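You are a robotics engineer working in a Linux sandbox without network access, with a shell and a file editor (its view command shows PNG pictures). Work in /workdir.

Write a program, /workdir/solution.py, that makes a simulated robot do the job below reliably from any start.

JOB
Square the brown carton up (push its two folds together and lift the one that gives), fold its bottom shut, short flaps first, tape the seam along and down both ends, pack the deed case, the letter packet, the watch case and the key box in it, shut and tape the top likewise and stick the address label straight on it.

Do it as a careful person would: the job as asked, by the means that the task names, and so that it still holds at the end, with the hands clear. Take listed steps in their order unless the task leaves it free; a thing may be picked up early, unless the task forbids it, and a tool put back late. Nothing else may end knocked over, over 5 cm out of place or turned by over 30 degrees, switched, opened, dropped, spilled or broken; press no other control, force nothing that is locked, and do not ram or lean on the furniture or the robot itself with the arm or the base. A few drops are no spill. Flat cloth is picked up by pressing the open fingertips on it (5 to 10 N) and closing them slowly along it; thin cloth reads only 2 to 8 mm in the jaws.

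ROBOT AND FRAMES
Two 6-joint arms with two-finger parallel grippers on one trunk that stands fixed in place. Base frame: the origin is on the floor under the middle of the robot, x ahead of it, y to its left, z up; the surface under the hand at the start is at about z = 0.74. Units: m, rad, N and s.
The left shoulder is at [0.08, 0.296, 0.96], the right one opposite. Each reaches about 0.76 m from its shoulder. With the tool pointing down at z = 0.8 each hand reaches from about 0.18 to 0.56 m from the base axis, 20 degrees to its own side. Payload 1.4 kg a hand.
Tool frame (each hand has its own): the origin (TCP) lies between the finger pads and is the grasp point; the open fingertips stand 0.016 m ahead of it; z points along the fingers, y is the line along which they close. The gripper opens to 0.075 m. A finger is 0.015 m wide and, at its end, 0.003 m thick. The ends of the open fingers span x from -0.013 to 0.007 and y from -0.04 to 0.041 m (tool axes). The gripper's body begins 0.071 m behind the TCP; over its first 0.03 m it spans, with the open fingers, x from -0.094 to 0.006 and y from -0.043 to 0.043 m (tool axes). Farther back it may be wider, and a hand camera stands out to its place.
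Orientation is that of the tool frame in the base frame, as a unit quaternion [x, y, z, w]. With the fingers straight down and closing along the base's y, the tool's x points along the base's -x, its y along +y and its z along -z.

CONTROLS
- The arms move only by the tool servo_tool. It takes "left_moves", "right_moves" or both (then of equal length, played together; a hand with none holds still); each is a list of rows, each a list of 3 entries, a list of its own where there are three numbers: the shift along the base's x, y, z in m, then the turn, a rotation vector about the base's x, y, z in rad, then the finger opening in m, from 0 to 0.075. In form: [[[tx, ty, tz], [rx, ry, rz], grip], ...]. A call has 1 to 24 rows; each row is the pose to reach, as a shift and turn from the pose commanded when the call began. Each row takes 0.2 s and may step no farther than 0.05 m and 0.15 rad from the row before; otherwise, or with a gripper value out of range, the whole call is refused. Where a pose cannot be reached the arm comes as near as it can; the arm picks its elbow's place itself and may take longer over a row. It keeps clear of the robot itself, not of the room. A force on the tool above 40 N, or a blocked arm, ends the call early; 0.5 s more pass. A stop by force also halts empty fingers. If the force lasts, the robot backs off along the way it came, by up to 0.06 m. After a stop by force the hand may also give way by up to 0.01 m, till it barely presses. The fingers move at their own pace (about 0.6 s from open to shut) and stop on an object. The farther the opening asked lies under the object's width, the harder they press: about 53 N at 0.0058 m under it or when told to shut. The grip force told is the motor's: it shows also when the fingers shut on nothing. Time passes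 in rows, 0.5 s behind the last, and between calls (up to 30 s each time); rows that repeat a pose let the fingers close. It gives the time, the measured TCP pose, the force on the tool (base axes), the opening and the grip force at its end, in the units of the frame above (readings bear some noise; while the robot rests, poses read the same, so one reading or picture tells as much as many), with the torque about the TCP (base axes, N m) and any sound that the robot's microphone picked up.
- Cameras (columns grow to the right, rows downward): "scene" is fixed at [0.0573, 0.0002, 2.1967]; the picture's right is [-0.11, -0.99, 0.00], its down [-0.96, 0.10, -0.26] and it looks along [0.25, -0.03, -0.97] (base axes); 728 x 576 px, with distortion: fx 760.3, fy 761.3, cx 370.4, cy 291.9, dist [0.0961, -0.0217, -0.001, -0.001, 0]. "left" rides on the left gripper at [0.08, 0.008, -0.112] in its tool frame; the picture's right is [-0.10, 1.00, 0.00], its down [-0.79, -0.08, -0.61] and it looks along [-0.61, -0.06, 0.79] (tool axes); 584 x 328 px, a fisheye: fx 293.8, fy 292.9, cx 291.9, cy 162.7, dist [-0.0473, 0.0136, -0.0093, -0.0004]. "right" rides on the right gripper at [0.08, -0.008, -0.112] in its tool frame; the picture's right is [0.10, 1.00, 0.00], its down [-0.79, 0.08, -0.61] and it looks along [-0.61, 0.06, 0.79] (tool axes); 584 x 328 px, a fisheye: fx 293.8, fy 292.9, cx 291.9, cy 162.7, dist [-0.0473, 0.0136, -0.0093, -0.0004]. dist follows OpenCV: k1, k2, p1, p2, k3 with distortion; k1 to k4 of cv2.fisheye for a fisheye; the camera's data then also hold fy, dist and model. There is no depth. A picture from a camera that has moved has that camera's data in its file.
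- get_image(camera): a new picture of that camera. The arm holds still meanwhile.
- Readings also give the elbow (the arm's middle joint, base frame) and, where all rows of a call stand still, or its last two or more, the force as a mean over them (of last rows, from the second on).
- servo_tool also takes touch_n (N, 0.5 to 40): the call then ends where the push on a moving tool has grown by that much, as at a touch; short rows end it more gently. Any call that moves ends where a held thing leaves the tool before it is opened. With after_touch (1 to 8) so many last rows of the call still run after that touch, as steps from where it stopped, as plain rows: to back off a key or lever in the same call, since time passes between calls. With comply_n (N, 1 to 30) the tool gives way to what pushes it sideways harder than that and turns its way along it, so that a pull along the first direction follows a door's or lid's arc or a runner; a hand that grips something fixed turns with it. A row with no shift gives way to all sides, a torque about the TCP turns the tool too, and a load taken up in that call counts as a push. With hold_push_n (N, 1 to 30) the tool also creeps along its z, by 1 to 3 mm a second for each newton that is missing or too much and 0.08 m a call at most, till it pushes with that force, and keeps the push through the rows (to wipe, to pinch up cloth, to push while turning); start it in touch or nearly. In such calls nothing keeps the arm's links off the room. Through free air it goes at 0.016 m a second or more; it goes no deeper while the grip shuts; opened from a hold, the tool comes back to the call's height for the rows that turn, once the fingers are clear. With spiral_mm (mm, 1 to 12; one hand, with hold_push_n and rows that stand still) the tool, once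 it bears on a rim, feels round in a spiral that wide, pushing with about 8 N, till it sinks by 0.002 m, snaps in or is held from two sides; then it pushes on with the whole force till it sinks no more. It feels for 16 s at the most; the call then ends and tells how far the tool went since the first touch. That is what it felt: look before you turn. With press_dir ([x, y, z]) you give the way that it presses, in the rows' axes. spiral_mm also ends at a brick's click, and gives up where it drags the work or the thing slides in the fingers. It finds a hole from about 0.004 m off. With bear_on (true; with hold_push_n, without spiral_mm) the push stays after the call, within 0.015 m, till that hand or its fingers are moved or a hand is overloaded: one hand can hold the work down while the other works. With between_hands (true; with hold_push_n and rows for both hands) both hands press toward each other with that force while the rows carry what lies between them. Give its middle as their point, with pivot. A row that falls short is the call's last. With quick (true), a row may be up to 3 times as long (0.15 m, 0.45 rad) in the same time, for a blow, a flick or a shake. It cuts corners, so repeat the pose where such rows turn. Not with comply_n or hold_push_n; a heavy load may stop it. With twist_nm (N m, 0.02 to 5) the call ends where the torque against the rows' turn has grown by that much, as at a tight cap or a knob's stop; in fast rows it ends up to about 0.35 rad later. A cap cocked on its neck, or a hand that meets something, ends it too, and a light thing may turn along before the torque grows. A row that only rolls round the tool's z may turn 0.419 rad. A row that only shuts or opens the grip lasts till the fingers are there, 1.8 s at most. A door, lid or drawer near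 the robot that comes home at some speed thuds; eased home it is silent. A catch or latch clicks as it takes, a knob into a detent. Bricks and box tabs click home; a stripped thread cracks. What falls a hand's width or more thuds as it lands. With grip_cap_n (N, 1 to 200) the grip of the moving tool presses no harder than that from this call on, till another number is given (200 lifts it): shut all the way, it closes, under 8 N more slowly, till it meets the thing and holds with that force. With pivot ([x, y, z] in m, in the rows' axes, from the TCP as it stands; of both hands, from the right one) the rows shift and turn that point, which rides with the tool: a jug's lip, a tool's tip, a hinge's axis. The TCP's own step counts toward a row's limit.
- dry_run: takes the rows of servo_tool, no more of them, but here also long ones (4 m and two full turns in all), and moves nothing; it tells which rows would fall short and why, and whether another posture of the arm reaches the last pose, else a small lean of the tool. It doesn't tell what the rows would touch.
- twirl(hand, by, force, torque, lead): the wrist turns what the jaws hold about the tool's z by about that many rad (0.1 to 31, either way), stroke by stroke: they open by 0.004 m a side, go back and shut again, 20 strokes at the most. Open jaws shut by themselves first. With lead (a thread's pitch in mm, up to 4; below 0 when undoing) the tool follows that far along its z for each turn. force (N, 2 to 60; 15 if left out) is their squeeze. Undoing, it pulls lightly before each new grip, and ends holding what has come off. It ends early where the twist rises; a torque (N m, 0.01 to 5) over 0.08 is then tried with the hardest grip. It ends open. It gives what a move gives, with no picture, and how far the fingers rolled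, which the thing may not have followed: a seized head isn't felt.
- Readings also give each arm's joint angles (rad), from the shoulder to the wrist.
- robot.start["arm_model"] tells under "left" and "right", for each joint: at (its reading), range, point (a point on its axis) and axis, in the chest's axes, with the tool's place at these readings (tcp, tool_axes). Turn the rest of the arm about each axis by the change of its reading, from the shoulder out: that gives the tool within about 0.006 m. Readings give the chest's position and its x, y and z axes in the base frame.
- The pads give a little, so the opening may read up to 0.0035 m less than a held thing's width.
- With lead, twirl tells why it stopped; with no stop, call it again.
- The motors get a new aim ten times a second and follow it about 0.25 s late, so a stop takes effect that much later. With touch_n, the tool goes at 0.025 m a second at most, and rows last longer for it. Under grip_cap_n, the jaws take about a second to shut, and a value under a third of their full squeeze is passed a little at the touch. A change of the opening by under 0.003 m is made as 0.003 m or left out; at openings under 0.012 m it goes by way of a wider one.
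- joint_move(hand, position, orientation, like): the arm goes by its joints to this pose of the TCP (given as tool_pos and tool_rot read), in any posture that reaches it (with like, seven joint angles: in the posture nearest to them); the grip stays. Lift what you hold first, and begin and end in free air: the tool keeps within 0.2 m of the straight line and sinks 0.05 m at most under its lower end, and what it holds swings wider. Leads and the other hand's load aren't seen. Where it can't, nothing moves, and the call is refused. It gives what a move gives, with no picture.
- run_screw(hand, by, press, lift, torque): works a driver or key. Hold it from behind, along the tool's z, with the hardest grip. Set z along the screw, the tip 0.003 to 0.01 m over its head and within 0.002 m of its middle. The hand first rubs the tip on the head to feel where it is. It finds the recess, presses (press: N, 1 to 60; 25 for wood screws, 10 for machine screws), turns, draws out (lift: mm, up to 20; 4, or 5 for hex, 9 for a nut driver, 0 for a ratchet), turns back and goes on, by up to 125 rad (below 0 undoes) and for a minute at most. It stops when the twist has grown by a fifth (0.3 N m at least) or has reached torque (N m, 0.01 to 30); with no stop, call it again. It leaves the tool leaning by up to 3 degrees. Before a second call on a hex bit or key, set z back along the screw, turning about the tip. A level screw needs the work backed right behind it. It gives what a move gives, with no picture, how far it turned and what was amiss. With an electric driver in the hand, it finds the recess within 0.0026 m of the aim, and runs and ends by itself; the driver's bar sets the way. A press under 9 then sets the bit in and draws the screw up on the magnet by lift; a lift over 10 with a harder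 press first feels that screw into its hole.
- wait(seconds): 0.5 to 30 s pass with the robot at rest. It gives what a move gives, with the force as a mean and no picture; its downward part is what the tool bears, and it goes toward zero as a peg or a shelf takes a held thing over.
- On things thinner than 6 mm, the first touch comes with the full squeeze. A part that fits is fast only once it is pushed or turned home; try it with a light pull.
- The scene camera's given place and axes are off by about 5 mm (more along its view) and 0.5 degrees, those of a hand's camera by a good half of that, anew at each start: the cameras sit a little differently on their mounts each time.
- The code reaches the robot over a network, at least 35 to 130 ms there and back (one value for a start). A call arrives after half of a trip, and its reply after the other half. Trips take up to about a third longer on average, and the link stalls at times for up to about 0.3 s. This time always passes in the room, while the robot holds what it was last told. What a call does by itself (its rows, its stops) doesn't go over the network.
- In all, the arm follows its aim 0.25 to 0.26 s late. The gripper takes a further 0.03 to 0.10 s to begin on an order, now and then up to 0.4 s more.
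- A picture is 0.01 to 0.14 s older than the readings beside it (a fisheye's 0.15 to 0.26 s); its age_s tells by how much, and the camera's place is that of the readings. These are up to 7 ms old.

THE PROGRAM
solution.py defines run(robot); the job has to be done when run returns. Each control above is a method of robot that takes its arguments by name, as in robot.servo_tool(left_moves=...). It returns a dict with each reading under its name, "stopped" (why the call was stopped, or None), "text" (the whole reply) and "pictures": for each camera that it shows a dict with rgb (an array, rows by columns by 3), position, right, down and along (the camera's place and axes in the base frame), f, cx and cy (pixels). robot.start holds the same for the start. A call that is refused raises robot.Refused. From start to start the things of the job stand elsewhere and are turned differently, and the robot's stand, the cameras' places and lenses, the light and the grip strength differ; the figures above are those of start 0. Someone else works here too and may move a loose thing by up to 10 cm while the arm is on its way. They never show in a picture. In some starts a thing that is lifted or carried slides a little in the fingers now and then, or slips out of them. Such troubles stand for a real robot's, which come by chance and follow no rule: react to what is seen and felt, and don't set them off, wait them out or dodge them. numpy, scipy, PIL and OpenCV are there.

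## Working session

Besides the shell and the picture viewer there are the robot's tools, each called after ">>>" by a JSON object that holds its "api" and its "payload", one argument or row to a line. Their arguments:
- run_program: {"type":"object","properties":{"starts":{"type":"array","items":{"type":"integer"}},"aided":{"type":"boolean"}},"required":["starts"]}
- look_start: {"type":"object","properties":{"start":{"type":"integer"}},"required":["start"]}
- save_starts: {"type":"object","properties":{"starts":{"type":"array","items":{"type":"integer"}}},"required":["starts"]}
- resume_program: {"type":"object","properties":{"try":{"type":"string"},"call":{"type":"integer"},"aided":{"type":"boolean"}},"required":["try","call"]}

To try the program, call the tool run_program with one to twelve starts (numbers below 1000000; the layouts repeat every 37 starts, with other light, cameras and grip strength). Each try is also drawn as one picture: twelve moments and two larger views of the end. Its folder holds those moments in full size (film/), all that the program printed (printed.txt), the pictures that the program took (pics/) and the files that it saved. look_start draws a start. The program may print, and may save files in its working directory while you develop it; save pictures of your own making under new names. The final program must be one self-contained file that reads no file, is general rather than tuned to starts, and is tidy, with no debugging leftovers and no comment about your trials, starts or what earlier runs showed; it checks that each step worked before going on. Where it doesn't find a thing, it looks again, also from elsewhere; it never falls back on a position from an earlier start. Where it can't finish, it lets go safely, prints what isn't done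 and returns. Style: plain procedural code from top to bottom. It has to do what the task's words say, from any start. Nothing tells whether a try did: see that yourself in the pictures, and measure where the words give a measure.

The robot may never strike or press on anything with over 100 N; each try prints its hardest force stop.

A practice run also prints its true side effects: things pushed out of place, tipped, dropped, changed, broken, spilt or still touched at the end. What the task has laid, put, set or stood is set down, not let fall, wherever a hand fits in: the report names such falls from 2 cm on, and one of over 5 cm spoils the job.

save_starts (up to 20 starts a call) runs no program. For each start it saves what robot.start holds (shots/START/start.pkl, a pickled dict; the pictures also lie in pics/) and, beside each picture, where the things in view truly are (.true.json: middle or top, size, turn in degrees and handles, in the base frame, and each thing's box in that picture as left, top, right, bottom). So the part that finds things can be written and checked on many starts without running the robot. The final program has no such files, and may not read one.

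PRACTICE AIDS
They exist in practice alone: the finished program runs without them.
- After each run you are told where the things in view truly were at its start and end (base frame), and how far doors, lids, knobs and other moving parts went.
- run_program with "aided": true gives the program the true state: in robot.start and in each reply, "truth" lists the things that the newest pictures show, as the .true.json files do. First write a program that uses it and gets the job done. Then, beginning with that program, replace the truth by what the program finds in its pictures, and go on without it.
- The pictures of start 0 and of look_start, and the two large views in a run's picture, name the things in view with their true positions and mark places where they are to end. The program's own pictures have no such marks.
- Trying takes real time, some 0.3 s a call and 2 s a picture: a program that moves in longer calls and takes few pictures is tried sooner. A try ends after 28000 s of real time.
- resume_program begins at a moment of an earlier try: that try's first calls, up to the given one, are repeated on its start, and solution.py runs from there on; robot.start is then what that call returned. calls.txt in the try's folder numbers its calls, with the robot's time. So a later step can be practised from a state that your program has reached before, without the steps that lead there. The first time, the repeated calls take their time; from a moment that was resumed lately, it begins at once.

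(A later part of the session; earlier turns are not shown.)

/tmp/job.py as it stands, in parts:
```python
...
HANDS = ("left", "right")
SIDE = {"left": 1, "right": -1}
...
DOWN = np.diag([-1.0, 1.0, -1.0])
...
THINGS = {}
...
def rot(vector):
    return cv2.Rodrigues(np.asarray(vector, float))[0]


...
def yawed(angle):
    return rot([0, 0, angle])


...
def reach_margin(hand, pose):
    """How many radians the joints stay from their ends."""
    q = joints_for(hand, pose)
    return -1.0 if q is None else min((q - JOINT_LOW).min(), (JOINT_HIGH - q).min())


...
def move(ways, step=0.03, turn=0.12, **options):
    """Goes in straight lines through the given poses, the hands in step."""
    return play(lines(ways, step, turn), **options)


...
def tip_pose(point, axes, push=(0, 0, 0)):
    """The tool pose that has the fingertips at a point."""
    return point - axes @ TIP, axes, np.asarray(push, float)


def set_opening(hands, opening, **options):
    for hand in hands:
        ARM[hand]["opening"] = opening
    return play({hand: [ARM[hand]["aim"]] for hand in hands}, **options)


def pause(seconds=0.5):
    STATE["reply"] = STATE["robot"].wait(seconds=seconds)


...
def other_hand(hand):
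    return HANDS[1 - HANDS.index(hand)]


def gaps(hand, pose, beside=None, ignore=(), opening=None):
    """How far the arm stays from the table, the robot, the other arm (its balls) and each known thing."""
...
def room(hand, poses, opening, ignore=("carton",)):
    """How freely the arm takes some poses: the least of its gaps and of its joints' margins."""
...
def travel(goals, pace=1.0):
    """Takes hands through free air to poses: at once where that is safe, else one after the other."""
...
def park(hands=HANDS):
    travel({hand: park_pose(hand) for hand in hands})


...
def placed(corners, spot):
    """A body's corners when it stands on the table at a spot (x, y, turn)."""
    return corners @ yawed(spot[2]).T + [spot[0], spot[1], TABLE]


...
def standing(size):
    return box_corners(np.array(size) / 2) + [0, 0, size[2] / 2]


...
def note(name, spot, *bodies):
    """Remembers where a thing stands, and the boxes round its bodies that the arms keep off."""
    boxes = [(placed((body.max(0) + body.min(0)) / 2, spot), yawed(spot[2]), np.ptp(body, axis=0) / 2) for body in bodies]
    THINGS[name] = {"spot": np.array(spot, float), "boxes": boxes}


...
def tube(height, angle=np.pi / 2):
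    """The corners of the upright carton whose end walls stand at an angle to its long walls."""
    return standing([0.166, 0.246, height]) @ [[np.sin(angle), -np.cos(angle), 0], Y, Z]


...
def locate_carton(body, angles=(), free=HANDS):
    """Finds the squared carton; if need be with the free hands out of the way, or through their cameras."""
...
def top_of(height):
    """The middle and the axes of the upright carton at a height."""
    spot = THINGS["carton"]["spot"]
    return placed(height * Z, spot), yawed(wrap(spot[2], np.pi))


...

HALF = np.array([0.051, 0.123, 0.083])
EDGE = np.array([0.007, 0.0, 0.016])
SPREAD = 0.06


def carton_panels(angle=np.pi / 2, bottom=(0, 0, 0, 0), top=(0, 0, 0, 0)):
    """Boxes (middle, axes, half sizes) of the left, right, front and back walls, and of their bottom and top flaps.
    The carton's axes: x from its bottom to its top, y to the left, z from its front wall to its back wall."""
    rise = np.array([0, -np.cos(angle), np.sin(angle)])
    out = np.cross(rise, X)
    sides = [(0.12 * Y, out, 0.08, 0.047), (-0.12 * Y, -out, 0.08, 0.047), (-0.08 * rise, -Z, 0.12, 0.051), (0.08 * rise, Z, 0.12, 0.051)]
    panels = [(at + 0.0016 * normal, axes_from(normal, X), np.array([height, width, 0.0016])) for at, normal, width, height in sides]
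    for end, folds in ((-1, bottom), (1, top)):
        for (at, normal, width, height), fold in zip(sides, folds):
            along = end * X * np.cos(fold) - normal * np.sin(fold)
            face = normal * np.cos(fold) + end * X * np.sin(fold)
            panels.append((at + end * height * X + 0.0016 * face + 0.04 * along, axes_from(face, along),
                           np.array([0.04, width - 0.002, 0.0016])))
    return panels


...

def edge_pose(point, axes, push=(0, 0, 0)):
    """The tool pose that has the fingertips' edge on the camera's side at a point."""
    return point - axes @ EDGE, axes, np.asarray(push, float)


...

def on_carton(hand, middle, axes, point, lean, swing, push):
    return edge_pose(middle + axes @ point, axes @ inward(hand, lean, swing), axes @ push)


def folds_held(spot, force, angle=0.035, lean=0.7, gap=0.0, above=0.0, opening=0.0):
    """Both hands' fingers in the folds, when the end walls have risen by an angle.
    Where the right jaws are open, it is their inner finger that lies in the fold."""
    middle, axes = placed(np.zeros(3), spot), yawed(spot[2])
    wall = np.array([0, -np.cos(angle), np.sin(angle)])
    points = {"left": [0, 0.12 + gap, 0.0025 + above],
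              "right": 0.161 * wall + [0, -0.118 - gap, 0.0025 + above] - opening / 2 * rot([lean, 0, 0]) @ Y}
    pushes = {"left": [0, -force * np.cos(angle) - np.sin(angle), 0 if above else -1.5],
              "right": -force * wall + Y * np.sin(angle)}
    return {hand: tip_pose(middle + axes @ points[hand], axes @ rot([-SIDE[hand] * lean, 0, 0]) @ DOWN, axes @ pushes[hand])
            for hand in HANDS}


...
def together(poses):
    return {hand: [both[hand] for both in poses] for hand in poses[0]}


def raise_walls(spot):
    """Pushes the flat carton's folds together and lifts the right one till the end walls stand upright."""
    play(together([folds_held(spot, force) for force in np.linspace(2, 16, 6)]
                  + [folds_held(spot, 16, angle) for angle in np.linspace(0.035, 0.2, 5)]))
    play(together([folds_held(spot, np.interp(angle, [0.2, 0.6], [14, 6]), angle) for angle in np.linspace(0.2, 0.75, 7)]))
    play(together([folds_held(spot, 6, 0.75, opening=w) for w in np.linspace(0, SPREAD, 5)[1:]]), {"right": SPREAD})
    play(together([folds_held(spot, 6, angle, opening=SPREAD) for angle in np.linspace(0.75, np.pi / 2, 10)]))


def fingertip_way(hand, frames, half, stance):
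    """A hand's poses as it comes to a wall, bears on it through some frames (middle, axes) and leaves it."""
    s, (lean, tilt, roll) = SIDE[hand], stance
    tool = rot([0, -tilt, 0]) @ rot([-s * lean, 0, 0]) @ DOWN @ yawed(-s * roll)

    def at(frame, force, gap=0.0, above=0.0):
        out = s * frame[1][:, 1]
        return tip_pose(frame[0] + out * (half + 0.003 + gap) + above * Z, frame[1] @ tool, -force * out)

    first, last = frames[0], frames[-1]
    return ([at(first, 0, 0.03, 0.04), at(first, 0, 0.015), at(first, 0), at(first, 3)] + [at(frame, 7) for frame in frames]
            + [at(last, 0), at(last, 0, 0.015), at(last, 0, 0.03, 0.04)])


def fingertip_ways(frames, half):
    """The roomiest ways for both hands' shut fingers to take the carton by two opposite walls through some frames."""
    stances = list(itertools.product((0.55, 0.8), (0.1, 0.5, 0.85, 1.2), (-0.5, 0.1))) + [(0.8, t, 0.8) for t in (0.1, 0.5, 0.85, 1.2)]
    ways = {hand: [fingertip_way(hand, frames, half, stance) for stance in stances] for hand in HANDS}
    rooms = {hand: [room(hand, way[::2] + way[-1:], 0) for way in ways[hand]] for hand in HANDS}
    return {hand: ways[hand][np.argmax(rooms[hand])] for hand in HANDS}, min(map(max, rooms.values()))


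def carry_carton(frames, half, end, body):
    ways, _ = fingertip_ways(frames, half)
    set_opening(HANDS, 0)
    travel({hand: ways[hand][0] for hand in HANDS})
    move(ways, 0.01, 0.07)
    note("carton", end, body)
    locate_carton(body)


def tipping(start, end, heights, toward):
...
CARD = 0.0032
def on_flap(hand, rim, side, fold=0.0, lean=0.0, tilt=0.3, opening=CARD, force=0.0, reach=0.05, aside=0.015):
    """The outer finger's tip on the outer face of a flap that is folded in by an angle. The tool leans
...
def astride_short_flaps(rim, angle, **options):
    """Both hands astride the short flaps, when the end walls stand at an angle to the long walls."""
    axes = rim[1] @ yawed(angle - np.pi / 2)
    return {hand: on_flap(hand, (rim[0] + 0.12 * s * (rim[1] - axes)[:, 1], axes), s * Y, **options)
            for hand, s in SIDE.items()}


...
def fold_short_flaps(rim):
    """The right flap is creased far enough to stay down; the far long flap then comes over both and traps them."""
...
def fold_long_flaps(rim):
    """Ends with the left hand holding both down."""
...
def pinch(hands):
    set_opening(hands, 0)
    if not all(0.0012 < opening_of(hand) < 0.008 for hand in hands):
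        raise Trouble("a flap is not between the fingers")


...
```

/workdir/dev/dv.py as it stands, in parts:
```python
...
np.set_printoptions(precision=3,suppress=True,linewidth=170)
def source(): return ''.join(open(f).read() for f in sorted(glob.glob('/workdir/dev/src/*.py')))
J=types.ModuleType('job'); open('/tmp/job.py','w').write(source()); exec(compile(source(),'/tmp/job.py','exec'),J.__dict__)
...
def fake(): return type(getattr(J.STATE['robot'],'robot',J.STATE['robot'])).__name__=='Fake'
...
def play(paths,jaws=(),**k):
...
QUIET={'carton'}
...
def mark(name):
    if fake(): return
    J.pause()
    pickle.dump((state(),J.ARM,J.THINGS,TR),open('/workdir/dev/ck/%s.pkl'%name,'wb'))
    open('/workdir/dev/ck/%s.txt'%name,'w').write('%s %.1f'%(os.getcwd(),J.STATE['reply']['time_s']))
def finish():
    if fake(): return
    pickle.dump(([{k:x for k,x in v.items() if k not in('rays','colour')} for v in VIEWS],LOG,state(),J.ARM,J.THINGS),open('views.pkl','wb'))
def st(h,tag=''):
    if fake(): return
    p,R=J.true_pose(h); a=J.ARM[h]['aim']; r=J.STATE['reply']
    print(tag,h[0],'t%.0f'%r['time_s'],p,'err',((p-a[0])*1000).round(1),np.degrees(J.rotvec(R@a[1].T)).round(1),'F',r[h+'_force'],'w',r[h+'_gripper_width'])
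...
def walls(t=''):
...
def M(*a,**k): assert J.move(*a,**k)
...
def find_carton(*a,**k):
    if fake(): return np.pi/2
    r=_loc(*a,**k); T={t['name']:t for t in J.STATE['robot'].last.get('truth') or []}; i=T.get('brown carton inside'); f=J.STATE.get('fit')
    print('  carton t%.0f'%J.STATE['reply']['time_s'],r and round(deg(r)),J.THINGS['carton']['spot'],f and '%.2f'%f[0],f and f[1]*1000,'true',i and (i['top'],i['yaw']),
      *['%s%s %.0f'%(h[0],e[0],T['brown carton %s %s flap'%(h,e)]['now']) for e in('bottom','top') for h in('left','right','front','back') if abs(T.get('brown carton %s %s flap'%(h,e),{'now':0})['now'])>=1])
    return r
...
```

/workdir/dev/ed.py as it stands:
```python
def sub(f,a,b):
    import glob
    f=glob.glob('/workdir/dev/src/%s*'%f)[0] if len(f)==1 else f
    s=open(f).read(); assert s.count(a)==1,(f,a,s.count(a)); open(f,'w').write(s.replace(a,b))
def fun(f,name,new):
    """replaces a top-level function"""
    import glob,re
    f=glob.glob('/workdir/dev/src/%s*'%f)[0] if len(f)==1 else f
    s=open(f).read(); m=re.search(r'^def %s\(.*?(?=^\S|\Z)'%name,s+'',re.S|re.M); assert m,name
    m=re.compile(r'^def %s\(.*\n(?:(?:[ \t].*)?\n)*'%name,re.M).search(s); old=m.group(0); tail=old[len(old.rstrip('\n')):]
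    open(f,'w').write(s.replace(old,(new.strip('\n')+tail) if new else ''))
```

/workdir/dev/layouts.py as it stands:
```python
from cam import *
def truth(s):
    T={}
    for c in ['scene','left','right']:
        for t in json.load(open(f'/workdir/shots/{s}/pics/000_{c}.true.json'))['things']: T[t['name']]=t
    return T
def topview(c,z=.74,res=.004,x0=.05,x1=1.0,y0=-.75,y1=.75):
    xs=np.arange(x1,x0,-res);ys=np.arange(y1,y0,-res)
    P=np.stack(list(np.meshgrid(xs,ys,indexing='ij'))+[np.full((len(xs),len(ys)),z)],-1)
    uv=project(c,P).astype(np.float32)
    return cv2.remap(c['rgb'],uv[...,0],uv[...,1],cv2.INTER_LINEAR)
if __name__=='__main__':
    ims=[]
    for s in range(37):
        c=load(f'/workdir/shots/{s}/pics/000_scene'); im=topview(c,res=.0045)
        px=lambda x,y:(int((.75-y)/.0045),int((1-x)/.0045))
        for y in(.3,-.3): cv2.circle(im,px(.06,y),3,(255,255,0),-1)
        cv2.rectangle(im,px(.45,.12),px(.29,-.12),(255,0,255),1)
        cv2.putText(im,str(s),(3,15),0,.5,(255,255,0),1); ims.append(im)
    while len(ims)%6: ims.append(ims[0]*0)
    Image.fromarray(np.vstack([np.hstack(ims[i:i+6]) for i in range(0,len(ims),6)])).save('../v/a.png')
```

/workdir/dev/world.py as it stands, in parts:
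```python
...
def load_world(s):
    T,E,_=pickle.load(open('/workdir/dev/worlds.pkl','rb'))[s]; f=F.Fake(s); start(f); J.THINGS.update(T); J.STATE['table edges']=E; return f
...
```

```bash
cd /workdir; cat > /tmp/e.py <<'EOF'
import sys; sys.path.insert(0,'/workdir/dev')
from ed import *
for n in ('carton_panels','carried','edge_pose','inward','on_carton','clamped'): fun('e',n,'')
sub('e','EDGE = np.array([0.007, 0.0, 0.016])\nSPREAD = 0.06\n','')
fun('e','folds_held','''
def folds_held(spot, force, angle=0.035, lean=0.7, gap=0.0, above=0.0):
    """Both hands' shut fingers in the folds, when the end walls have risen by an angle."""
    middle, axes = placed(np.zeros(3), spot), yawed(spot[2])
    wall = np.array([0, -np.cos(angle), np.sin(angle)])
    points = {"left": [0, 0.12 + gap, 0.0025 + above], "right": 0.161 * wall + [0, -0.118 - gap, 0.0025 + above]}
    pushes = {"left": [0, -force * np.cos(angle) - np.sin(angle), 0 if above else -1.5],
              "right": -force * wall + Y * np.sin(angle)}
    return {hand: tip_pose(middle + axes @ points[hand], axes @ rot([-SIDE[hand] * lean, 0, 0]) @ DOWN, axes @ pushes[hand])
            for hand in HANDS}
''')
fun('e','raise_walls','''
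def raise_walls(spot):
    """Pushes the flat carton's folds together and lifts the right one till the end walls stand upright."""
    set_opening(HANDS, 0)
    travel(folds_held(spot, 0, gap=0.014, above=0.05))
    move(together([folds_held(spot, 0, gap=0.014, above=0.01), folds_held(spot, 0, gap=0.012)]), 0.008)
    move(together([folds_held(spot, 0, gap=0.004)]), 0.004)
    play(together([folds_held(spot, force) for force in np.linspace(2, 16, 6)]
                  + [folds_held(spot, 16, angle) for angle in np.linspace(0.035, 0.2, 5)]))
    play(together([folds_held(spot, np.interp(angle, [0.2, 0.6], [14, 6]), angle) for angle in np.linspace(0.2, np.pi / 2, 16)]))
    leave_folds(spot)


def leave_folds(spot):
    move(together([folds_held(spot, 0, angle, gap=gap, above=above)
                   for angle, gap, above in ((1.5, 0.002, 0.001), (1.2, 0.01, 0.005), (1.0, 0.03, 0.02), (1.0, 0.08, 0.06))]), 0.015)


def lying(angle):
    """The corners of the opened carton as it lies on its front wall."""
    return standing([0.262, 0.246, 0.166]) @ [X, Y, [0, -np.cos(angle), np.sin(angle)]]


def rearing(start, end, angle, up, reach=0.055):
    """The right jaws on the back wall's bottom flap, while the carton rears up on its far end from spot to spot."""
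    share, wall = up / (np.pi / 2), np.array([np.sin(angle), -np.cos(angle), 0])
    foot = (1 - share) * placed(0.131 * X, start) + share * placed(-0.083 * wall, end)
    axes = yawed((1 - share) * start[2]) @ rot([0, up - np.pi / 2, 0])
    return on_flap("right", (foot + axes @ (0.16 * wall + [-0.077, 0, 0.182]), axes), X, 0, max(0, 0.3 - up), 0.8, CARD, 0, reach, 0)


def stand_up(end, angle):
    """Takes the lying carton by a flap and stands it bottom up."""
    start = THINGS["carton"]["spot"]
    set_opening(["right"], 0.045)
    travel({"right": rearing(start, end, angle, 0, 0.11)})
    move({"right": [rearing(start, end, angle, 0)]}, 0.015)
    move({"right": [rearing(start, end, angle, 0.25)]}, 0.01, jaws={"right": 0.013})
    pinch(["right"])
    move({"right": [rearing(start, end, angle, up) for up in np.linspace(0.25, np.pi / 2, 10)]}, 0.015, 0.08)
    set_opening(["right"], 0.04)
    move({"right": [rearing(start, end, angle, np.pi / 2, 0.12)]})
    note("carton", end, tube(0.262, angle))
''')
EOF
python /tmp/e.py
cat > solution.py <<'EOF'
import sys; sys.path.insert(0,'/workdir/dev')
from dv import *
def run(robot):
    start(robot,'sq19')
    try:
        QUIET.add('gun'); s=np.array([.415,.075,0]); J.note('carton',s,J.lying(1.57)); T=J.together
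        J.leave_folds(s); walls('left'); J.park([L])
        a=J.locate_carton(J.lying,(1.0,1.3)); a=1.1 if fake() else a; walls('seen'); mark('lying19')
        end=np.array([.41,.01,0]); J.stand_up(end,a); walls('stood')
        a=J.locate_carton(lambda a:J.tube(.262,a),(1.0,1.3)); a=1.1 if fake() else a; mark('stood19b')
        rim=J.top_of(.182); J.set_opening(J.HANDS,.05); J.travel(J.astride_short_flaps(rim,a,reach=.1,tilt=.4)); M(T([J.astride_short_flaps(rim,a)]),.015); J.pinch(J.HANDS); st(L); st(R); walls('pinch')
        J.note('carton',end,J.tube(.262)); rim=J.top_of(.182)
        M(T([J.astride_short_flaps(rim,rad(b)) for b in (100,93)]),.01,.06); walls('sq')
        J.fold_short_flaps(rim); walls('short'); J.fold_long_flaps(rim); walls('long'); J.locate_carton(J.tube(.1836),free=[R]); mark('shut19b')
    except (J.Trouble,AssertionError) as e: print(e); walls('end')
    finally: finish()
EOF
python dev/fake.py 19; grep -n "astride_short_flaps\|rad(" runs/05[3456]_start19/solution.py | cut -c1-260
```

```text
   WARN {('r', 'plate'): (-0.028, 31, 32)} run:9 stand_up:928 travel:373
   WARN {('r', 'plate'): (-0.028, 0, 4)} run:9 stand_up:929
   WARN {('r', 'plate'): (-0.005, 0, 6)} run:9 stand_up:930
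   WARN {('r', 'ik'): (-0.067, 3, 4)} run:14 fold_long_flaps:1086
time 98.8
```

```bash
cd /workdir; cat > /tmp/t.py <<'EOF'
import sys; sys.path.insert(0,'/workdir/dev')
from world import *
load_world(19); J.THINGS.clear()
def rear(start,angle,up,reach,tilt,lean,aside):
    end=np.array([.41,.01,0])
    share, wall = up / (np.pi / 2), np.array([np.sin(angle), -np.cos(angle), 0])
    foot = (1 - share) * J.placed(0.131 * X, start) + share * J.placed(-0.083 * wall, end)
    axes = J.rot([0, up - np.pi / 2, 0])
    return J.on_flap("right", (foot + axes @ (0.16 * wall + [-0.077, 0, 0.182]), axes), X, 0, max(0, lean - up), tilt, J.CARD, 0, reach, aside)
for x in (.415,.44):
  for tilt in (.8,1.0):
    for lean in (.3,.45,.6):
      out=[]
      for y in (0,.075,.14):
        for a in (.8,1.2):
          P=[rear(np.array([x,y,0]),a,0,r,tilt,lean,0) for r in (.1,.055)]
          out.append('%5.3f/%4.2f'%(min(J.gaps(R,p,opening=.045)[1] for p in P),min(J.reach_margin(R,p) for p in P)))
      print(x,tilt,lean,*out)
EOF
python /tmp/t.py; grep -n "short_flaps" runs/0[45][0-9]_start19/solution.py | cut -c1-300 | tail -8
```

```text
0.415 0.8 0.3 -0.047/-1.59 -0.022/-0.21 -0.047/-0.46 -0.022/0.10 -0.047/-0.09 -0.022/0.28
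0.415 0.8 0.45 -0.038/-1.16 -0.014/-0.07 -0.038/-0.03 -0.014/0.21 -0.038/0.22 -0.014/0.46
0.415 0.8 0.6 -0.023/-0.22 -0.004/0.01 -0.023/0.03 -0.004/0.26 -0.023/0.27 -0.004/0.51
0.415 1.0 0.3 -0.049/-1.44 -0.023/-0.65 -0.049/-0.81 -0.023/-0.14 -0.049/-0.34 -0.023/0.07
0.415 1.0 0.45 -0.036/-1.59 -0.011/-0.15 -0.036/-0.45 -0.011/0.11 -0.036/-0.09 -0.011/0.30
0.415 1.0 0.6 -0.025/-0.48 -0.004/-0.09 -0.025/-0.05 -0.004/0.15 -0.025/0.17 -0.004/0.38
0.44 0.8 0.3 -0.035/-1.25 -0.014/-0.17 -0.035/-0.41 -0.014/0.11 -0.035/-0.07 -0.014/0.28
0.44 0.8 0.45 -0.028/-0.56 -0.003/-0.03 -0.028/-0.00 -0.003/0.24 -0.028/0.22 -0.003/0.49
0.44 0.8 0.6 -0.010/-0.15 0.013/0.05 -0.010/0.07 0.013/0.29 -0.010/0.30 0.013/0.53
0.44 1.0 0.3 -0.034/-1.32 -0.015/-0.45 -0.034/-0.66 -0.015/-0.10 -0.034/-0.29 -0.015/0.09
0.44 1.0 0.45 -0.026/-0.85 -0.002/-0.08 -0.026/-0.32 -0.002/0.15 -0.026/-0.04 -0.002/0.31
0.44 1.0 0.6 -0.012/-0.17 0.013/-0.02 -0.012/0.01 0.013/0.19 -0.012/0.21 0.013/0.42
runs/046_start19/solution.py:10:        rim=(rim[0],np.eye(3)); S=J.on_short_flaps
runs/048_start19/solution.py:8:        J.move(T([J.astride_short_flaps(rim,rad(93))]),turn=.08); walls('sq')
runs/049_start19/solution.py:8:        J.move(T([J.astride_short_flaps(rim,rad(93))]),turn=.08); walls('sq')
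runs/050_start19/solution.py:8:        J.move(T([J.astride_short_flaps(rim,rad(93))]),turn=.08); walls('sq')
```

```bash
cd /workdir; cat > /tmp/e.py <<'EOF'
import sys; sys.path.insert(0,'/workdir/dev')
from ed import *
fun('e','rearing','''
def rearing(hand, start, end, angle, up, depth=0.025):
    """The jaws on the back wall's bottom flap, while the carton rears up on its far end from spot to spot."""
    share, wall = np.interp(up, [0.3, np.pi / 2], [0, 1]), np.array([np.sin(angle), -np.cos(angle), 0])
    foot = (1 - share) * placed(0.131 * X, start) + share * placed(-0.083 * wall, end)
    carton, flap = (yawed((1 - share) * start[2]) @ rot([0, a - np.pi / 2, 0]) for a in (up, max(up, 0.6)))
    edge = foot + carton @ (0.16 * wall + [0.003, 0, 0.262])
    return on_flap(hand, (edge - flap @ [0.08, 0, 0.08], flap), X, tilt=0.7, reach=0.08 - depth, aside=-0.01)
''')
fun('e','stand_up','''
def stand_up(end, angle):
    """Takes the lying carton by a flap and stands it bottom up."""
    stages = [(0, -0.025), (0,), *zip(np.linspace(0.3, np.pi / 2, 9)), (np.pi / 2, -0.04)]
    ways = {hand: [rearing(hand, THINGS["carton"]["spot"], end, angle, *stage) for stage in stages] for hand in HANDS}
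    hand = max(HANDS, key=lambda hand: room(hand, ways[hand], 0.04))
    park([other_hand(hand)])
    set_opening([hand], 0.06)
    travel({hand: ways[hand][0]})
    move({hand: ways[hand][1:2]}, 0.015)
    set_opening([hand], 0.024)
    move({hand: ways[hand][2:3]}, 0.012, jaws={hand: 0.012})
    pinch([hand])
    move({hand: ways[hand][3:-1]}, 0.015, 0.08)
    set_opening([hand], 0.04)
    move({hand: ways[hand][-1:]})
    note("carton", end, tube(0.262, angle))
''')
EOF
python /tmp/e.py; cat > /tmp/t.py <<'EOF'
import sys; sys.path.insert(0,'/workdir/dev')
from world import *
load_world(19); J.THINGS.clear()
stages = [(0, -0.025), (0,), *zip(np.linspace(0.3, np.pi / 2, 5)), (np.pi / 2, -0.04)]
for x in (.415,.445):
  for y in (0,.075,.14):
    for a in (.8,1.2):
      for h in J.HANDS:
        P=[J.rearing(h,np.array([x,y,0]),np.array([.41,y-.06,0]),a,*s) for s in stages]
        print(x,y,a,h[0],np.array([J.gaps(h,p,opening=.05)[1] for p in P[:3]]),np.array([J.reach_margin(h,p) for p in P]).round(2))
EOF
python /tmp/t.py;  python dev/fake.py 19
```

```text
0.415 0 0.8 l [-0.016 -0.01   0.07 ] [ 0.73  0.76  0.89  1.05  1.2   0.69 -1.   -1.  ]
0.415 0 0.8 r [-0.016 -0.01   0.07 ] [-0.1  -0.06  0.2   0.43  0.86  0.74  0.3  -0.04]
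0.415 0 1.2 l [0.007 0.011 0.083] [ 0.55  0.56  0.76  0.98  1.14  0.69 -1.   -1.  ]
0.415 0 1.2 r [0.007 0.011 0.082] [ 0.14  0.14  0.41  0.63  0.93  0.71  0.28 -1.  ]
0.415 0.075 0.8 l [-0.016 -0.01   0.07 ] [ 0.42  0.45  0.6   0.78  1.12  0.83  0.35 -1.  ]
0.415 0.075 0.8 r [-0.016 -0.01   0.07 ] [ 0.14  0.18  0.37  0.57  1.01  0.82  0.38 -0.06]
0.415 0.075 1.2 l [0.007 0.011 0.084] [ 0.27  0.28  0.52  0.75  1.05  0.76  0.27 -1.  ]
0.415 0.075 1.2 r [0.007 0.011 0.084] [ 0.39  0.4   0.62  0.8   1.05  0.76  0.3  -1.  ]
0.415 0.14 0.8 l [-0.016 -0.01   0.07 ] [ 0.17  0.21  0.39  0.59  1.03  0.83  0.38 -1.  ]
0.415 0.14 0.8 r [-0.016 -0.01   0.07 ] [ 0.39  0.42  0.58  0.75  1.11  0.84  0.36 -1.  ]
0.415 0.14 1.2 l [0.007 0.011 0.081] [ 0.07  0.07  0.36  0.61  0.94  0.73  0.3  -1.  ]
0.415 0.14 1.2 r [0.007 0.011 0.083] [ 0.65  0.66  0.85  1.    1.13  0.73 -1.   -1.  ]
0.445 0 0.8 l [-0.002  0.015  0.079] [ 0.76  0.78  0.95  1.02  1.18  0.64 -1.   -1.  ]
0.445 0 0.8 r [-0.002  0.015  0.083] [-0.05  0.03  0.28  0.48  0.84  0.73  0.3  -0.04]
0.445 0 1.2 l [0.025 0.033 0.083] [ 0.58  0.61  0.82  0.97  1.12  0.64 -1.   -1.  ]
0.445 0 1.2 r [0.025 0.033 0.083] [ 0.18  0.21  0.49  0.68  0.91  0.7   0.28 -1.  ]
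0.445 0.075 0.8 l [-0.002  0.015  0.083] [ 0.45  0.51  0.67  0.83  1.1   0.82  0.35 -1.  ]
0.445 0.075 0.8 r [-0.002  0.015  0.084] [ 0.18  0.25  0.45  0.62  0.99  0.81  0.38 -0.06]
0.445 0.075 1.2 l [0.025 0.033 0.084] [ 0.31  0.34  0.59  0.81  1.03  0.74  0.27 -1.  ]
0.445 0.075 1.2 r [0.025 0.033 0.084] [ 0.42  0.45  0.69  0.86  1.03  0.74  0.3  -1.  ]
0.445 0.14 0.8 l [-0.002  0.015  0.084] [ 0.21  0.27  0.47  0.64  1.01  0.82  0.38 -1.  ]
0.445 0.14 0.8 r [-0.002  0.015  0.083] [ 0.42  0.48  0.64  0.8   1.09  0.82  0.36 -1.  ]
0.445 0.14 1.2 l [0.025 0.033 0.083] [ 0.11  0.14  0.44  0.67  0.92  0.72  0.3  -1.  ]
0.445 0.14 1.2 r [0.025 0.033 0.082] [ 0.67  0.7   0.91  0.98  1.11  0.71 -1.   -1.  ]
   WARN {('l', 'plate'): (-0.004, 31, 32)} run:9 stand_up:932 travel:373
   WARN {('l', 'plate'): (-0.004, 0, 4)} run:9 stand_up:933
   WARN {('l', 'ik'): (-1.0, 0, 3)} run:9 stand_up:939
a place is out of the left arm's reach
time 27.8
```

```bash
cd /workdir; cat > /tmp/e.py <<'EOF'
import sys; sys.path.insert(0,'/workdir/dev')
from ed import *
sub('e','max(up, 0.6)','np.clip(up, 0.65, 1.25)')
sub('e','[(0, -0.025), (0,), *zip(np.linspace(0.3, np.pi / 2, 9)), (np.pi / 2, -0.04)]','[(0, -0.025), (0,), *zip(np.linspace(0.3, 1.35, 7)), (np.pi / 2,), (np.pi / 2, -0.035)]')
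sub('e','''    move({hand: ways[hand][3:-1]}, 0.015, 0.08)
    set_opening([hand], 0.04)
''','''    move({hand: ways[hand][3:-2]}, 0.015, 0.08)
    move({hand: ways[hand][-2:-1]}, 0.01, jaws={hand: 0.014})
    set_opening([hand], 0.04)
''')
EOF
python /tmp/e.py; sed -i 's/-0.04)/-0.035)/; s/\[.41,y/[.43,y/' /tmp/t.py; python /tmp/t.py | tail -12;  python dev/fake.py 19
```

```text
0.445 0 0.8 l [0.004 0.022 0.079] [ 0.78  0.82  0.98  1.04  1.15  0.54  0.36 -1.  ]
0.445 0 0.8 r [0.004 0.022 0.083] [-0.01  0.05  0.31  0.52  0.83  0.71  0.75  0.55]
0.445 0 1.2 l [0.029 0.038 0.083] [ 0.6   0.63  0.85  0.99  1.11  0.53  0.39 -1.  ]
0.445 0 1.2 r [0.029 0.038 0.083] [0.21 0.23 0.52 0.72 0.9  0.68 0.74 0.54]
0.445 0.075 0.8 l [0.004 0.022 0.083] [0.48 0.52 0.7  0.86 1.09 0.79 0.79 0.6 ]
0.445 0.075 0.8 r [0.004 0.022 0.084] [0.21 0.27 0.48 0.66 0.98 0.79 0.81 0.61]
0.445 0.075 1.2 l [0.029 0.038 0.084] [0.34 0.36 0.62 0.84 1.02 0.71 0.76 0.56]
0.445 0.075 1.2 r [0.029 0.038 0.084] [0.45 0.48 0.72 0.89 1.02 0.71 0.77 0.58]
0.445 0.14 0.8 l [0.004 0.022 0.084] [0.24 0.29 0.5  0.68 1.   0.79 0.81 0.62]
0.445 0.14 0.8 r [0.004 0.022 0.083] [0.44 0.49 0.67 0.83 1.08 0.8  0.81 0.61]
0.445 0.14 1.2 l [0.029 0.038 0.083] [0.15 0.17 0.48 0.71 0.91 0.7  0.76 0.57]
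0.445 0.14 1.2 r [0.029 0.038 0.082] [0.7  0.72 0.94 1.   1.1  0.64 0.61 0.4 ]
   WARN {('r', 'ik'): (-0.067, 3, 4)} run:14 fold_long_flaps:1092
time 102.4
```

>>> {"api": "resume_program", "payload": {
  "try": "044_start19",
  "call": 58,
  "aided": true
}}

```text
start 19: the program crashed; ended at 101 s after 8 calls; force stops 0; side effects: none; picture: runs/078_start19/film.png
truly, at the start (base frame, m): brown carton middle [0.45, 0.122, 0.742], turned -94.0 degrees; deed case middle [0.489, -0.445, 0.758], turned 113.0 degrees; brown carton inside top [0.405, 0.125, 0.823], turned -94.0 degrees; letter packet middle [0.308, 0.481, 0.752], turned 110.0 degrees; watch case middle [0.425, 0.538, 0.756], turned -101.0 degrees; key box middle [0.429, 0.348, 0.753], turned 77.0 degrees; address label middle [0.54, 0.38, 0.815], turned -90.0 degrees; brown carton back bottom flap middle [0.348, -0.031, 0.751], turned to 0.0 degrees (shut 90.0, open 0.0); brown carton front bottom flap middle [0.359, 0.128, 0.742], turned to 0.0 degrees (shut 90.0, open 0.0); brown carton back wall middle [0.439, -0.037, 0.751], turned to 178.0 degrees (shut 90.0, open 0.0); brown carton left bottom flap middle [0.365, 0.168, 0.748], turned to 0.0 degrees (shut 90.0, open 0.0); brown carton left wall middle [0.453, 0.162, 0.748], turned to 2.0 degrees (shut 90.0, open 0.0); label feeder middle [0.566, 0.38, 0.777], turned -90.0 degrees; brown carton back top flap middle [0.53, -0.043, 0.751], turned to 0.0 degrees (shut 90.0, open 0.0); brown carton left top flap middle [0.54, 0.157, 0.748], turned to 0.0 degrees (shut 90.0, open 0.0); brown carton front top flap middle [0.541, 0.116, 0.742], turned to 0.0 degrees (shut 90.0, open 0.0)
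truly, at the end (base frame, m): brown carton middle [0.423, 0.085, 0.742], turned -90.0 degrees; deed case middle [0.489, -0.445, 0.758], turned 113.0 degrees; brown carton inside top [0.378, 0.085, 0.823], turned -90.0 degrees; letter packet middle [0.308, 0.481, 0.752], turned 110.0 degrees; watch case middle [0.425, 0.538, 0.756], turned -101.0 degrees; key box middle [0.429, 0.348, 0.753], turned 77.0 degrees; address label middle [0.54, 0.38, 0.815], turned -90.0 degrees; brown carton right wall middle [0.424, -0.104, 0.785], turned to 32.5 degrees (shut 90.0, open 0.0); brown carton back wall middle [0.424, -0.05, 0.831], turned to 147.5 degrees (shut 90.0, open 0.0); red tape gun middle [0.452, -0.311, 0.769], turned 5.0 degrees; brown carton right bottom flap middle [0.337, -0.104, 0.785], turned to -0.0 degrees (shut 90.0, open 0.0); brown carton right top flap middle [0.512, -0.103, 0.785], turned to -0.0 degrees (shut 90.0, open 0.0); brown carton back bottom flap middle [0.332, -0.05, 0.831], turned to 0.0 degrees (shut 90.0, open 0.0); brown carton back top flap middle [0.515, -0.049, 0.831], turned to 0.0 degrees (shut 90.0, open 0.0); brown carton front bottom flap middle [0.332, 0.085, 0.742], turned to -0.0 degrees (shut 90.0, open 0.0); brown carton front top flap middle [0.514, 0.086, 0.742], turned to -0.0 degrees (shut 90.0, open 0.0)
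truly, parts that move: brown carton back bottom flap turns from 90 (shut) to 0 (open) degrees: 0 at the start, 0 to 0 on the way, 0 at the end; brown carton front bottom flap turns from 90 (shut) to 0 (open) degrees: 0 at the start, 0 to 0 on the way, -0 at the end; brown carton back wall turns from 90 (shut) to 0 (open) degrees: 178 at the start, 86.9 to 178 on the way, 147.5 at the end; brown carton left bottom flap turns from 90 (shut) to 0 (open) degrees: 0 at the start, 0 to 0 on the way, 0 at the end; brown carton left wall turns from 90 (shut) to 0 (open) degrees: 2 at the start, 2 to 93.1 on the way, 32.5 at the end; brown carton back top flap turns from 90 (shut) to 0 (open) degrees: 0 at the start, 0 to 0 on the way, 0 at the end; brown carton left top flap turns from 90 (shut) to 0 (open) degrees: 0 at the start, 0 to 0 on the way, 0 at the end; brown carton front top flap turns from 90 (shut) to 0 (open) degrees: 0 at the start, 0 to 0 on the way, -0 at the end
left t94 [1.8, 0.6, -1.3] [-1.6, -0.1, -0.3] a [32.5] l[0.423, 0.139, 0.788] b[0.424, -0.05, 0.831]
  carton t97 34 [0.418 0.08  0.019] 0.92 [ 1.119  1.014  5.908 28.338] true ([0.378, 0.085, 0.823], -90.0)
seen t97 [0.8, 0.0, 0.9] [-0.9, -0.2, -0.2] a [32.5] l[0.423, 0.139, 0.788] b[0.424, -0.05, 0.831]
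   WARN {('r', 'plate'): (-0.031, 22, 23)} run:9 stand_up:932 travel:373
Traceback (most recent call last):
  File "solution.py", line 9, in run
    end=np.array([.41,.01,0]); J.stand_up(end,a); walls('stood')
                               ~~~~~~~~~~^^^^^^^
  File "/tmp/job.py", line 932, in stand_up
    travel({hand: ways[hand][0]})
    ~~~~~~^^^^^^^^^^^^^^^^^^^^^^^
  File "/tmp/job.py", line 373, in travel
    play(group)
    ~~~~^^^^^^^
  File "/workdir/dev/dv.py", line 36, in play
    if not fake() and any(n=='plate' and v[0]<-.012 or n=='ik' and v[0]<-.1 for (h,n),v in worst.items()): raise RuntimeError('plate or ik')
                                                                                                           ^^^^^^^^^^^^^^^^^^^^^^^^^^^^^^^^^
RuntimeError: plate or ik
```

```bash
cd /workdir; cat > /tmp/e.py <<'EOF'
import sys; sys.path.insert(0,'/workdir/dev')
from ed import *
fun('e','leave_folds','')
sub('e','''angle) for angle in np.linspace(0.2, np.pi / 2, 16)]))
    leave_folds(spot)
''','''angle) for angle in np.linspace(0.2, np.pi / 2, 16)]))
    pause(2)
    play(together([folds_held(spot, 6, angle) for angle in np.linspace(np.pi / 2, SLACK, 5)]))
    move({"left": [folds_held(spot, 0, gap=0.02, above=above)["left"] for above in (0.003, 0.06)]}, 0.015)
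''')
sub('e','HALF = np.array([0.051, 0.123, 0.083])\n','HALF = np.array([0.051, 0.123, 0.083])\nSLACK = 1.25\n')
fun('e','rearing','''
def rearing(start, end, up, depth=0.025):
    """The left jaws on the back wall's bottom flap, while the carton rears up on its far end from spot to spot."""
    share, wall = np.interp(up, [0.3, np.pi / 2], [0, 1]), np.array([np.sin(SLACK), -np.cos(SLACK), 0])
    foot = (1 - share) * placed(0.131 * X, start) + share * placed(-0.083 * wall, end)
    carton, flap = (yawed((1 - share) * start[2]) @ rot([0, a - np.pi / 2, 0]) for a in (up, np.clip(up, 0.6, 1.25)))
    edge = foot + carton @ (0.16 * wall + [0.003, 0, 0.262])
    return on_flap("left", (edge - flap @ [0.08, 0, 0.08], flap), X, tilt=0.7, reach=0.08 - depth, aside=0)
''')
fun('e','stand_up','''
def stand_up(start, end):
    """Takes the carton by a flap, while the right hand still holds its walls up, and stands it bottom up."""
    set_opening(["left"], 0.06)
    travel({"left": rearing(start, end, 0, -0.025)})
    move({"left": [rearing(start, end, 0)]}, 0.015)
    set_opening(["left"], 0.02)
    move({"right": [folds_held(start, 0, SLACK, gap=gap, above=gap)["right"] for gap in (0.005, 0.1)],
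          "left": [rearing(start, end, 0), rearing(start, end, 0.25)]}, 0.025, jaws={"left": 0.012})
    pinch(["left"])
    move({"left": [rearing(start, end, up) for up in np.linspace(0.3, 1.35, 7)]}, 0.015, 0.08)
    move({"left": [rearing(start, end, np.pi / 2)]}, 0.01, jaws={"left": 0.014})
    set_opening(["left"], 0.04)
    move({"left": [rearing(start, end, np.pi / 2, -0.035)]})
    note("carton", end, tube(0.262, SLACK))
''')
EOF
python /tmp/e.py
cat > solution.py <<'EOF'
import sys; sys.path.insert(0,'/workdir/dev')
from dv import *
def run(robot):
    start(robot,'sq19')
    try:
        QUIET.add('gun'); s=np.array([.415,.075,0]); J.note('carton',s,J.lying(1.25)); T=J.together
        J.pause(2); P(T([J.folds_held(s, 6, a) for a in np.linspace(np.pi / 2, J.SLACK, 5)]))
        M({"left": [J.folds_held(s, 0, gap=0.02, above=above)["left"] for above in (0.003, 0.06)]}, 0.015)
        a=J.find_carton(J.lying,angles=(.1,1.25)); walls('seen'); mark('lying19')
        p=J.pinch
        def pinch(h): walls('before'); p(h); walls('pinched')
        J.pinch=pinch
        end=np.array([.41,.01,0]); J.stand_up(s,end); walls('stood'); J.pinch=p
        a=J.locate_carton(lambda a:J.tube(.262,a),(1.0,1.3)); a=1.1 if fake() else a; mark('stood19b')
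        rim=J.top_of(.182); J.set_opening(J.HANDS,.05); J.travel(J.astride_short_flaps(rim,a,reach=.1,tilt=.4)); M(T([J.astride_short_flaps(rim,a)]),.015); J.pinch(J.HANDS); st(L); st(R); walls('pinch')
        J.note('carton',end,J.tube(.262)); rim=J.top_of(.182)
        M(T([J.astride_short_flaps(rim,rad(b)) for b in (100,93)]),.01,.06); walls('sq')
        J.fold_short_flaps(rim); walls('short'); J.fold_long_flaps(rim); walls('long'); J.locate_carton(J.tube(.1836),free=[R]); mark('shut19b')
    except (J.Trouble,AssertionError) as e: print(e); walls('end')
    finally: finish()
EOF
python dev/fake.py 19
```

```text
   WARN {('r', 'ik'): (-0.067, 3, 4)} run:18 fold_long_flaps:1087
time 94.80000000000001
```

>>> {"api": "resume_program", "payload": {
  "try": "044_start19",
  "call": 58,
  "aided": true
}}

```text
start 19: the program ran to its end; ended at 110 s after 14 calls; force stops 0; side effects: none; picture: runs/079_start19/film.png
truly, at the start (base frame, m): brown carton middle [0.45, 0.122, 0.742], turned -94.0 degrees; deed case middle [0.489, -0.445, 0.758], turned 113.0 degrees; brown carton inside top [0.405, 0.125, 0.823], turned -94.0 degrees; letter packet middle [0.308, 0.481, 0.752], turned 110.0 degrees; watch case middle [0.425, 0.538, 0.756], turned -101.0 degrees; key box middle [0.429, 0.348, 0.753], turned 77.0 degrees; address label middle [0.54, 0.38, 0.815], turned -90.0 degrees; brown carton back bottom flap middle [0.348, -0.031, 0.751], turned to 0.0 degrees (shut 90.0, open 0.0); brown carton front bottom flap middle [0.359, 0.128, 0.742], turned to 0.0 degrees (shut 90.0, open 0.0); brown carton back wall middle [0.439, -0.037, 0.751], turned to 178.0 degrees (shut 90.0, open 0.0); brown carton left bottom flap middle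 [0.365, 0.168, 0.748], turned to 0.0 degrees (shut 90.0, open 0.0); brown carton left wall middle [0.453, 0.162, 0.748], turned to 2.0 degrees (shut 90.0, open 0.0); label feeder middle [0.566, 0.38, 0.777], turned -90.0 degrees; brown carton back top flap middle [0.53, -0.043, 0.751], turned to 0.0 degrees (shut 90.0, open 0.0); brown carton left top flap middle [0.54, 0.157, 0.748], turned to 0.0 degrees (shut 90.0, open 0.0); brown carton front top flap middle [0.541, 0.116, 0.742], turned to 0.0 degrees (shut 90.0, open 0.0)
truly, at the end (base frame, m): brown carton middle [0.42, 0.103, 0.742], turned -89.0 degrees; deed case middle [0.489, -0.445, 0.758], turned 113.0 degrees; brown carton inside top [0.376, 0.103, 0.823], turned -89.0 degrees; letter packet middle [0.308, 0.481, 0.752], turned 110.0 degrees; watch case middle [0.425, 0.538, 0.756], turned -101.0 degrees; key box middle [0.429, 0.348, 0.753], turned 77.0 degrees; address label middle [0.54, 0.38, 0.815], turned -90.0 degrees; brown carton back bottom flap middle [0.331, -0.026, 0.842], turned to 0.0 degrees (shut 90.0, open 0.0); brown carton back wall middle [0.423, -0.024, 0.842], turned to 143.0 degrees (shut 90.0, open 0.0); brown carton left bottom flap middle [0.332, 0.159, 0.793], turned to 0.0 degrees (shut 90.0, open 0.0); brown carton right bottom flap middle [0.336, -0.083, 0.79], turned to -0.0 degrees (shut 90.0, open 0.0); brown carton back top flap middle [0.514, -0.023, 0.842], turned to 0.0 degrees (shut 90.0, open 0.0); brown carton left wall middle [0.419, 0.161, 0.793], turned to 37.0 degrees (shut 90.0, open 0.0); brown carton right wall middle [0.424, -0.082, 0.79], turned to 37.0 degrees (shut 90.0, open 0.0); brown carton front bottom flap middle [0.329, 0.102, 0.742],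 turned to 0.2 degrees (shut 90.0, open 0.0); brown carton left top flap middle [0.507, 0.162, 0.793], turned to 0.0 degrees (shut 90.0, open 0.0)
truly, parts that move: brown carton back bottom flap turns from 90 (shut) to 0 (open) degrees: 0 at the start, 0 to 0 on the way, 0 at the end; brown carton front bottom flap turns from 90 (shut) to 0 (open) degrees: 0 at the start, 0 to 0.2 on the way, 0.2 at the end; brown carton back wall turns from 90 (shut) to 0 (open) degrees: 178 at the start, 86.9 to 178 on the way, 143 at the end; brown carton left bottom flap turns from 90 (shut) to 0 (open) degrees: 0 at the start, 0 to 0 on the way, 0 at the end; brown carton left wall turns from 90 (shut) to 0 (open) degrees: 2 at the start, 2 to 93.1 on the way, 37 at the end; brown carton back top flap turns from 90 (shut) to 0 (open) degrees: 0 at the start, 0 to 0 on the way, 0 at the end; brown carton left top flap turns from 90 (shut) to 0 (open) degrees: 0 at the start, 0 to 0 on the way, 0 at the end; brown carton front top flap turns from 90 (shut) to 0 (open) degrees: 0 at the start, 0 to 0 on the way, 0 at the end
  carton t96 77 [0.42  0.076 0.015] 0.97 [ 0.749  1.549  8.095 14.918] true None
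seen t96 [-0.6, 0.4, -0.8] [0.6, -3.1, 7.0] a [74.3] l[0.423, 0.182, 0.821] r[0.425, -0.062, 0.82]
before t109 [0.3, -1.7, -0.1] [-0.9, 0.9, -0.4] a [37.0] l[0.419, 0.161, 0.793] r[0.424, -0.082, 0.79]
a flap is not between the fingers
end t110 [-0.8, 0.1, -0.1] [-0.4, 0.8, -0.4] a [37.0] l[0.419, 0.161, 0.793] r[0.424, -0.082, 0.79]
```

```bash
cd /workdir; ls runs/079*/film; cat runs/079*/calls.txt | tail -15; python dev/sheet.py 079 film/ 3 1 - -6:
```

```text
00_89s.png
01_95s.png
02_95s.png
03_96s.png
04_97s.png
05_97s.png
06_104s.png
07_104s.png
08_109s.png
09_110s.png
10_110s.png
11_110s.png
58 90.3 s wait
59 92.9 s wait
60 94.6 s servo_tool
61 96.3 s servo_tool
62 96.4 s get_image
63 96.8 s get_image
64 98.0 s wait
65 99.1 s servo_tool
66 104.1 s servo_tool
67 105.5 s servo_tool
68 106.5 s servo_tool
69 109.0 s servo_tool
70 109.0 s get_image
71 110.1 s servo_tool
72 110.1 s get_image
/workdir/runs/079_start19 6 (1920, 800)
```

View /workdir/runs/079_start19/film.png

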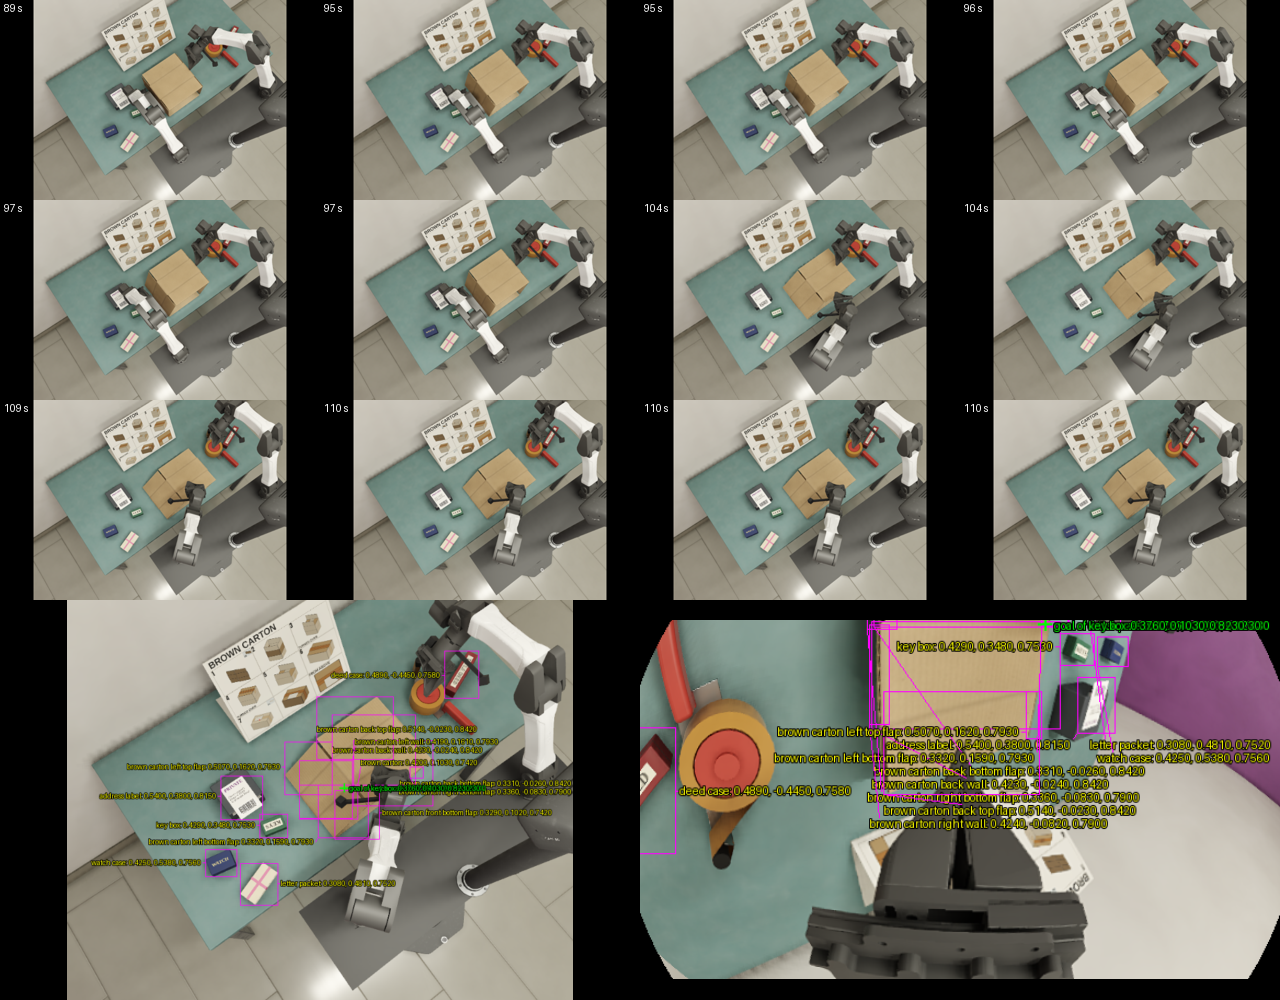

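```bash
cd /workdir; cat > /tmp/e.py <<'EOF'
import sys; sys.path.insert(0,'/workdir/dev')
from ed import *
sub('e','''    pause(2)
    play(together([folds_held(spot, 6, angle) for angle in np.linspace(np.pi / 2, SLACK, 5)]))
''','')
sub('e','''    share, wall = np.interp(up, [0.3, np.pi / 2], [0, 1]), np.array([np.sin(SLACK), -np.cos(SLACK), 0])
''','''    share = np.interp(up, [0.3, np.pi / 2], [0, 1])
    wall = yawed(share * (SLACK - np.pi / 2)) @ X
''')
sub('e','reach=0.08 - depth, aside=0)','reach=0.08 - depth, aside=-0.05)')
sub('e','SLACK = 1.25','SLACK = 1.15')
sub('e','folds_held(start, 0, SLACK, gap','folds_held(start, 0, np.pi / 2, gap')
sub('solution.py',"        J.pause(2); P(T([J.folds_held(s, 6, a) for a in np.linspace(np.pi / 2, J.SLACK, 5)]))\n","")
sub('solution.py',"(.1,1.25)","(.5,1.57)")
EOF
python /tmp/e.py; python dev/fake.py 19
```

```text
   WARN {('r', 'ik'): (-0.067, 3, 4)} run:17 fold_long_flaps:1086
time 91.2
```

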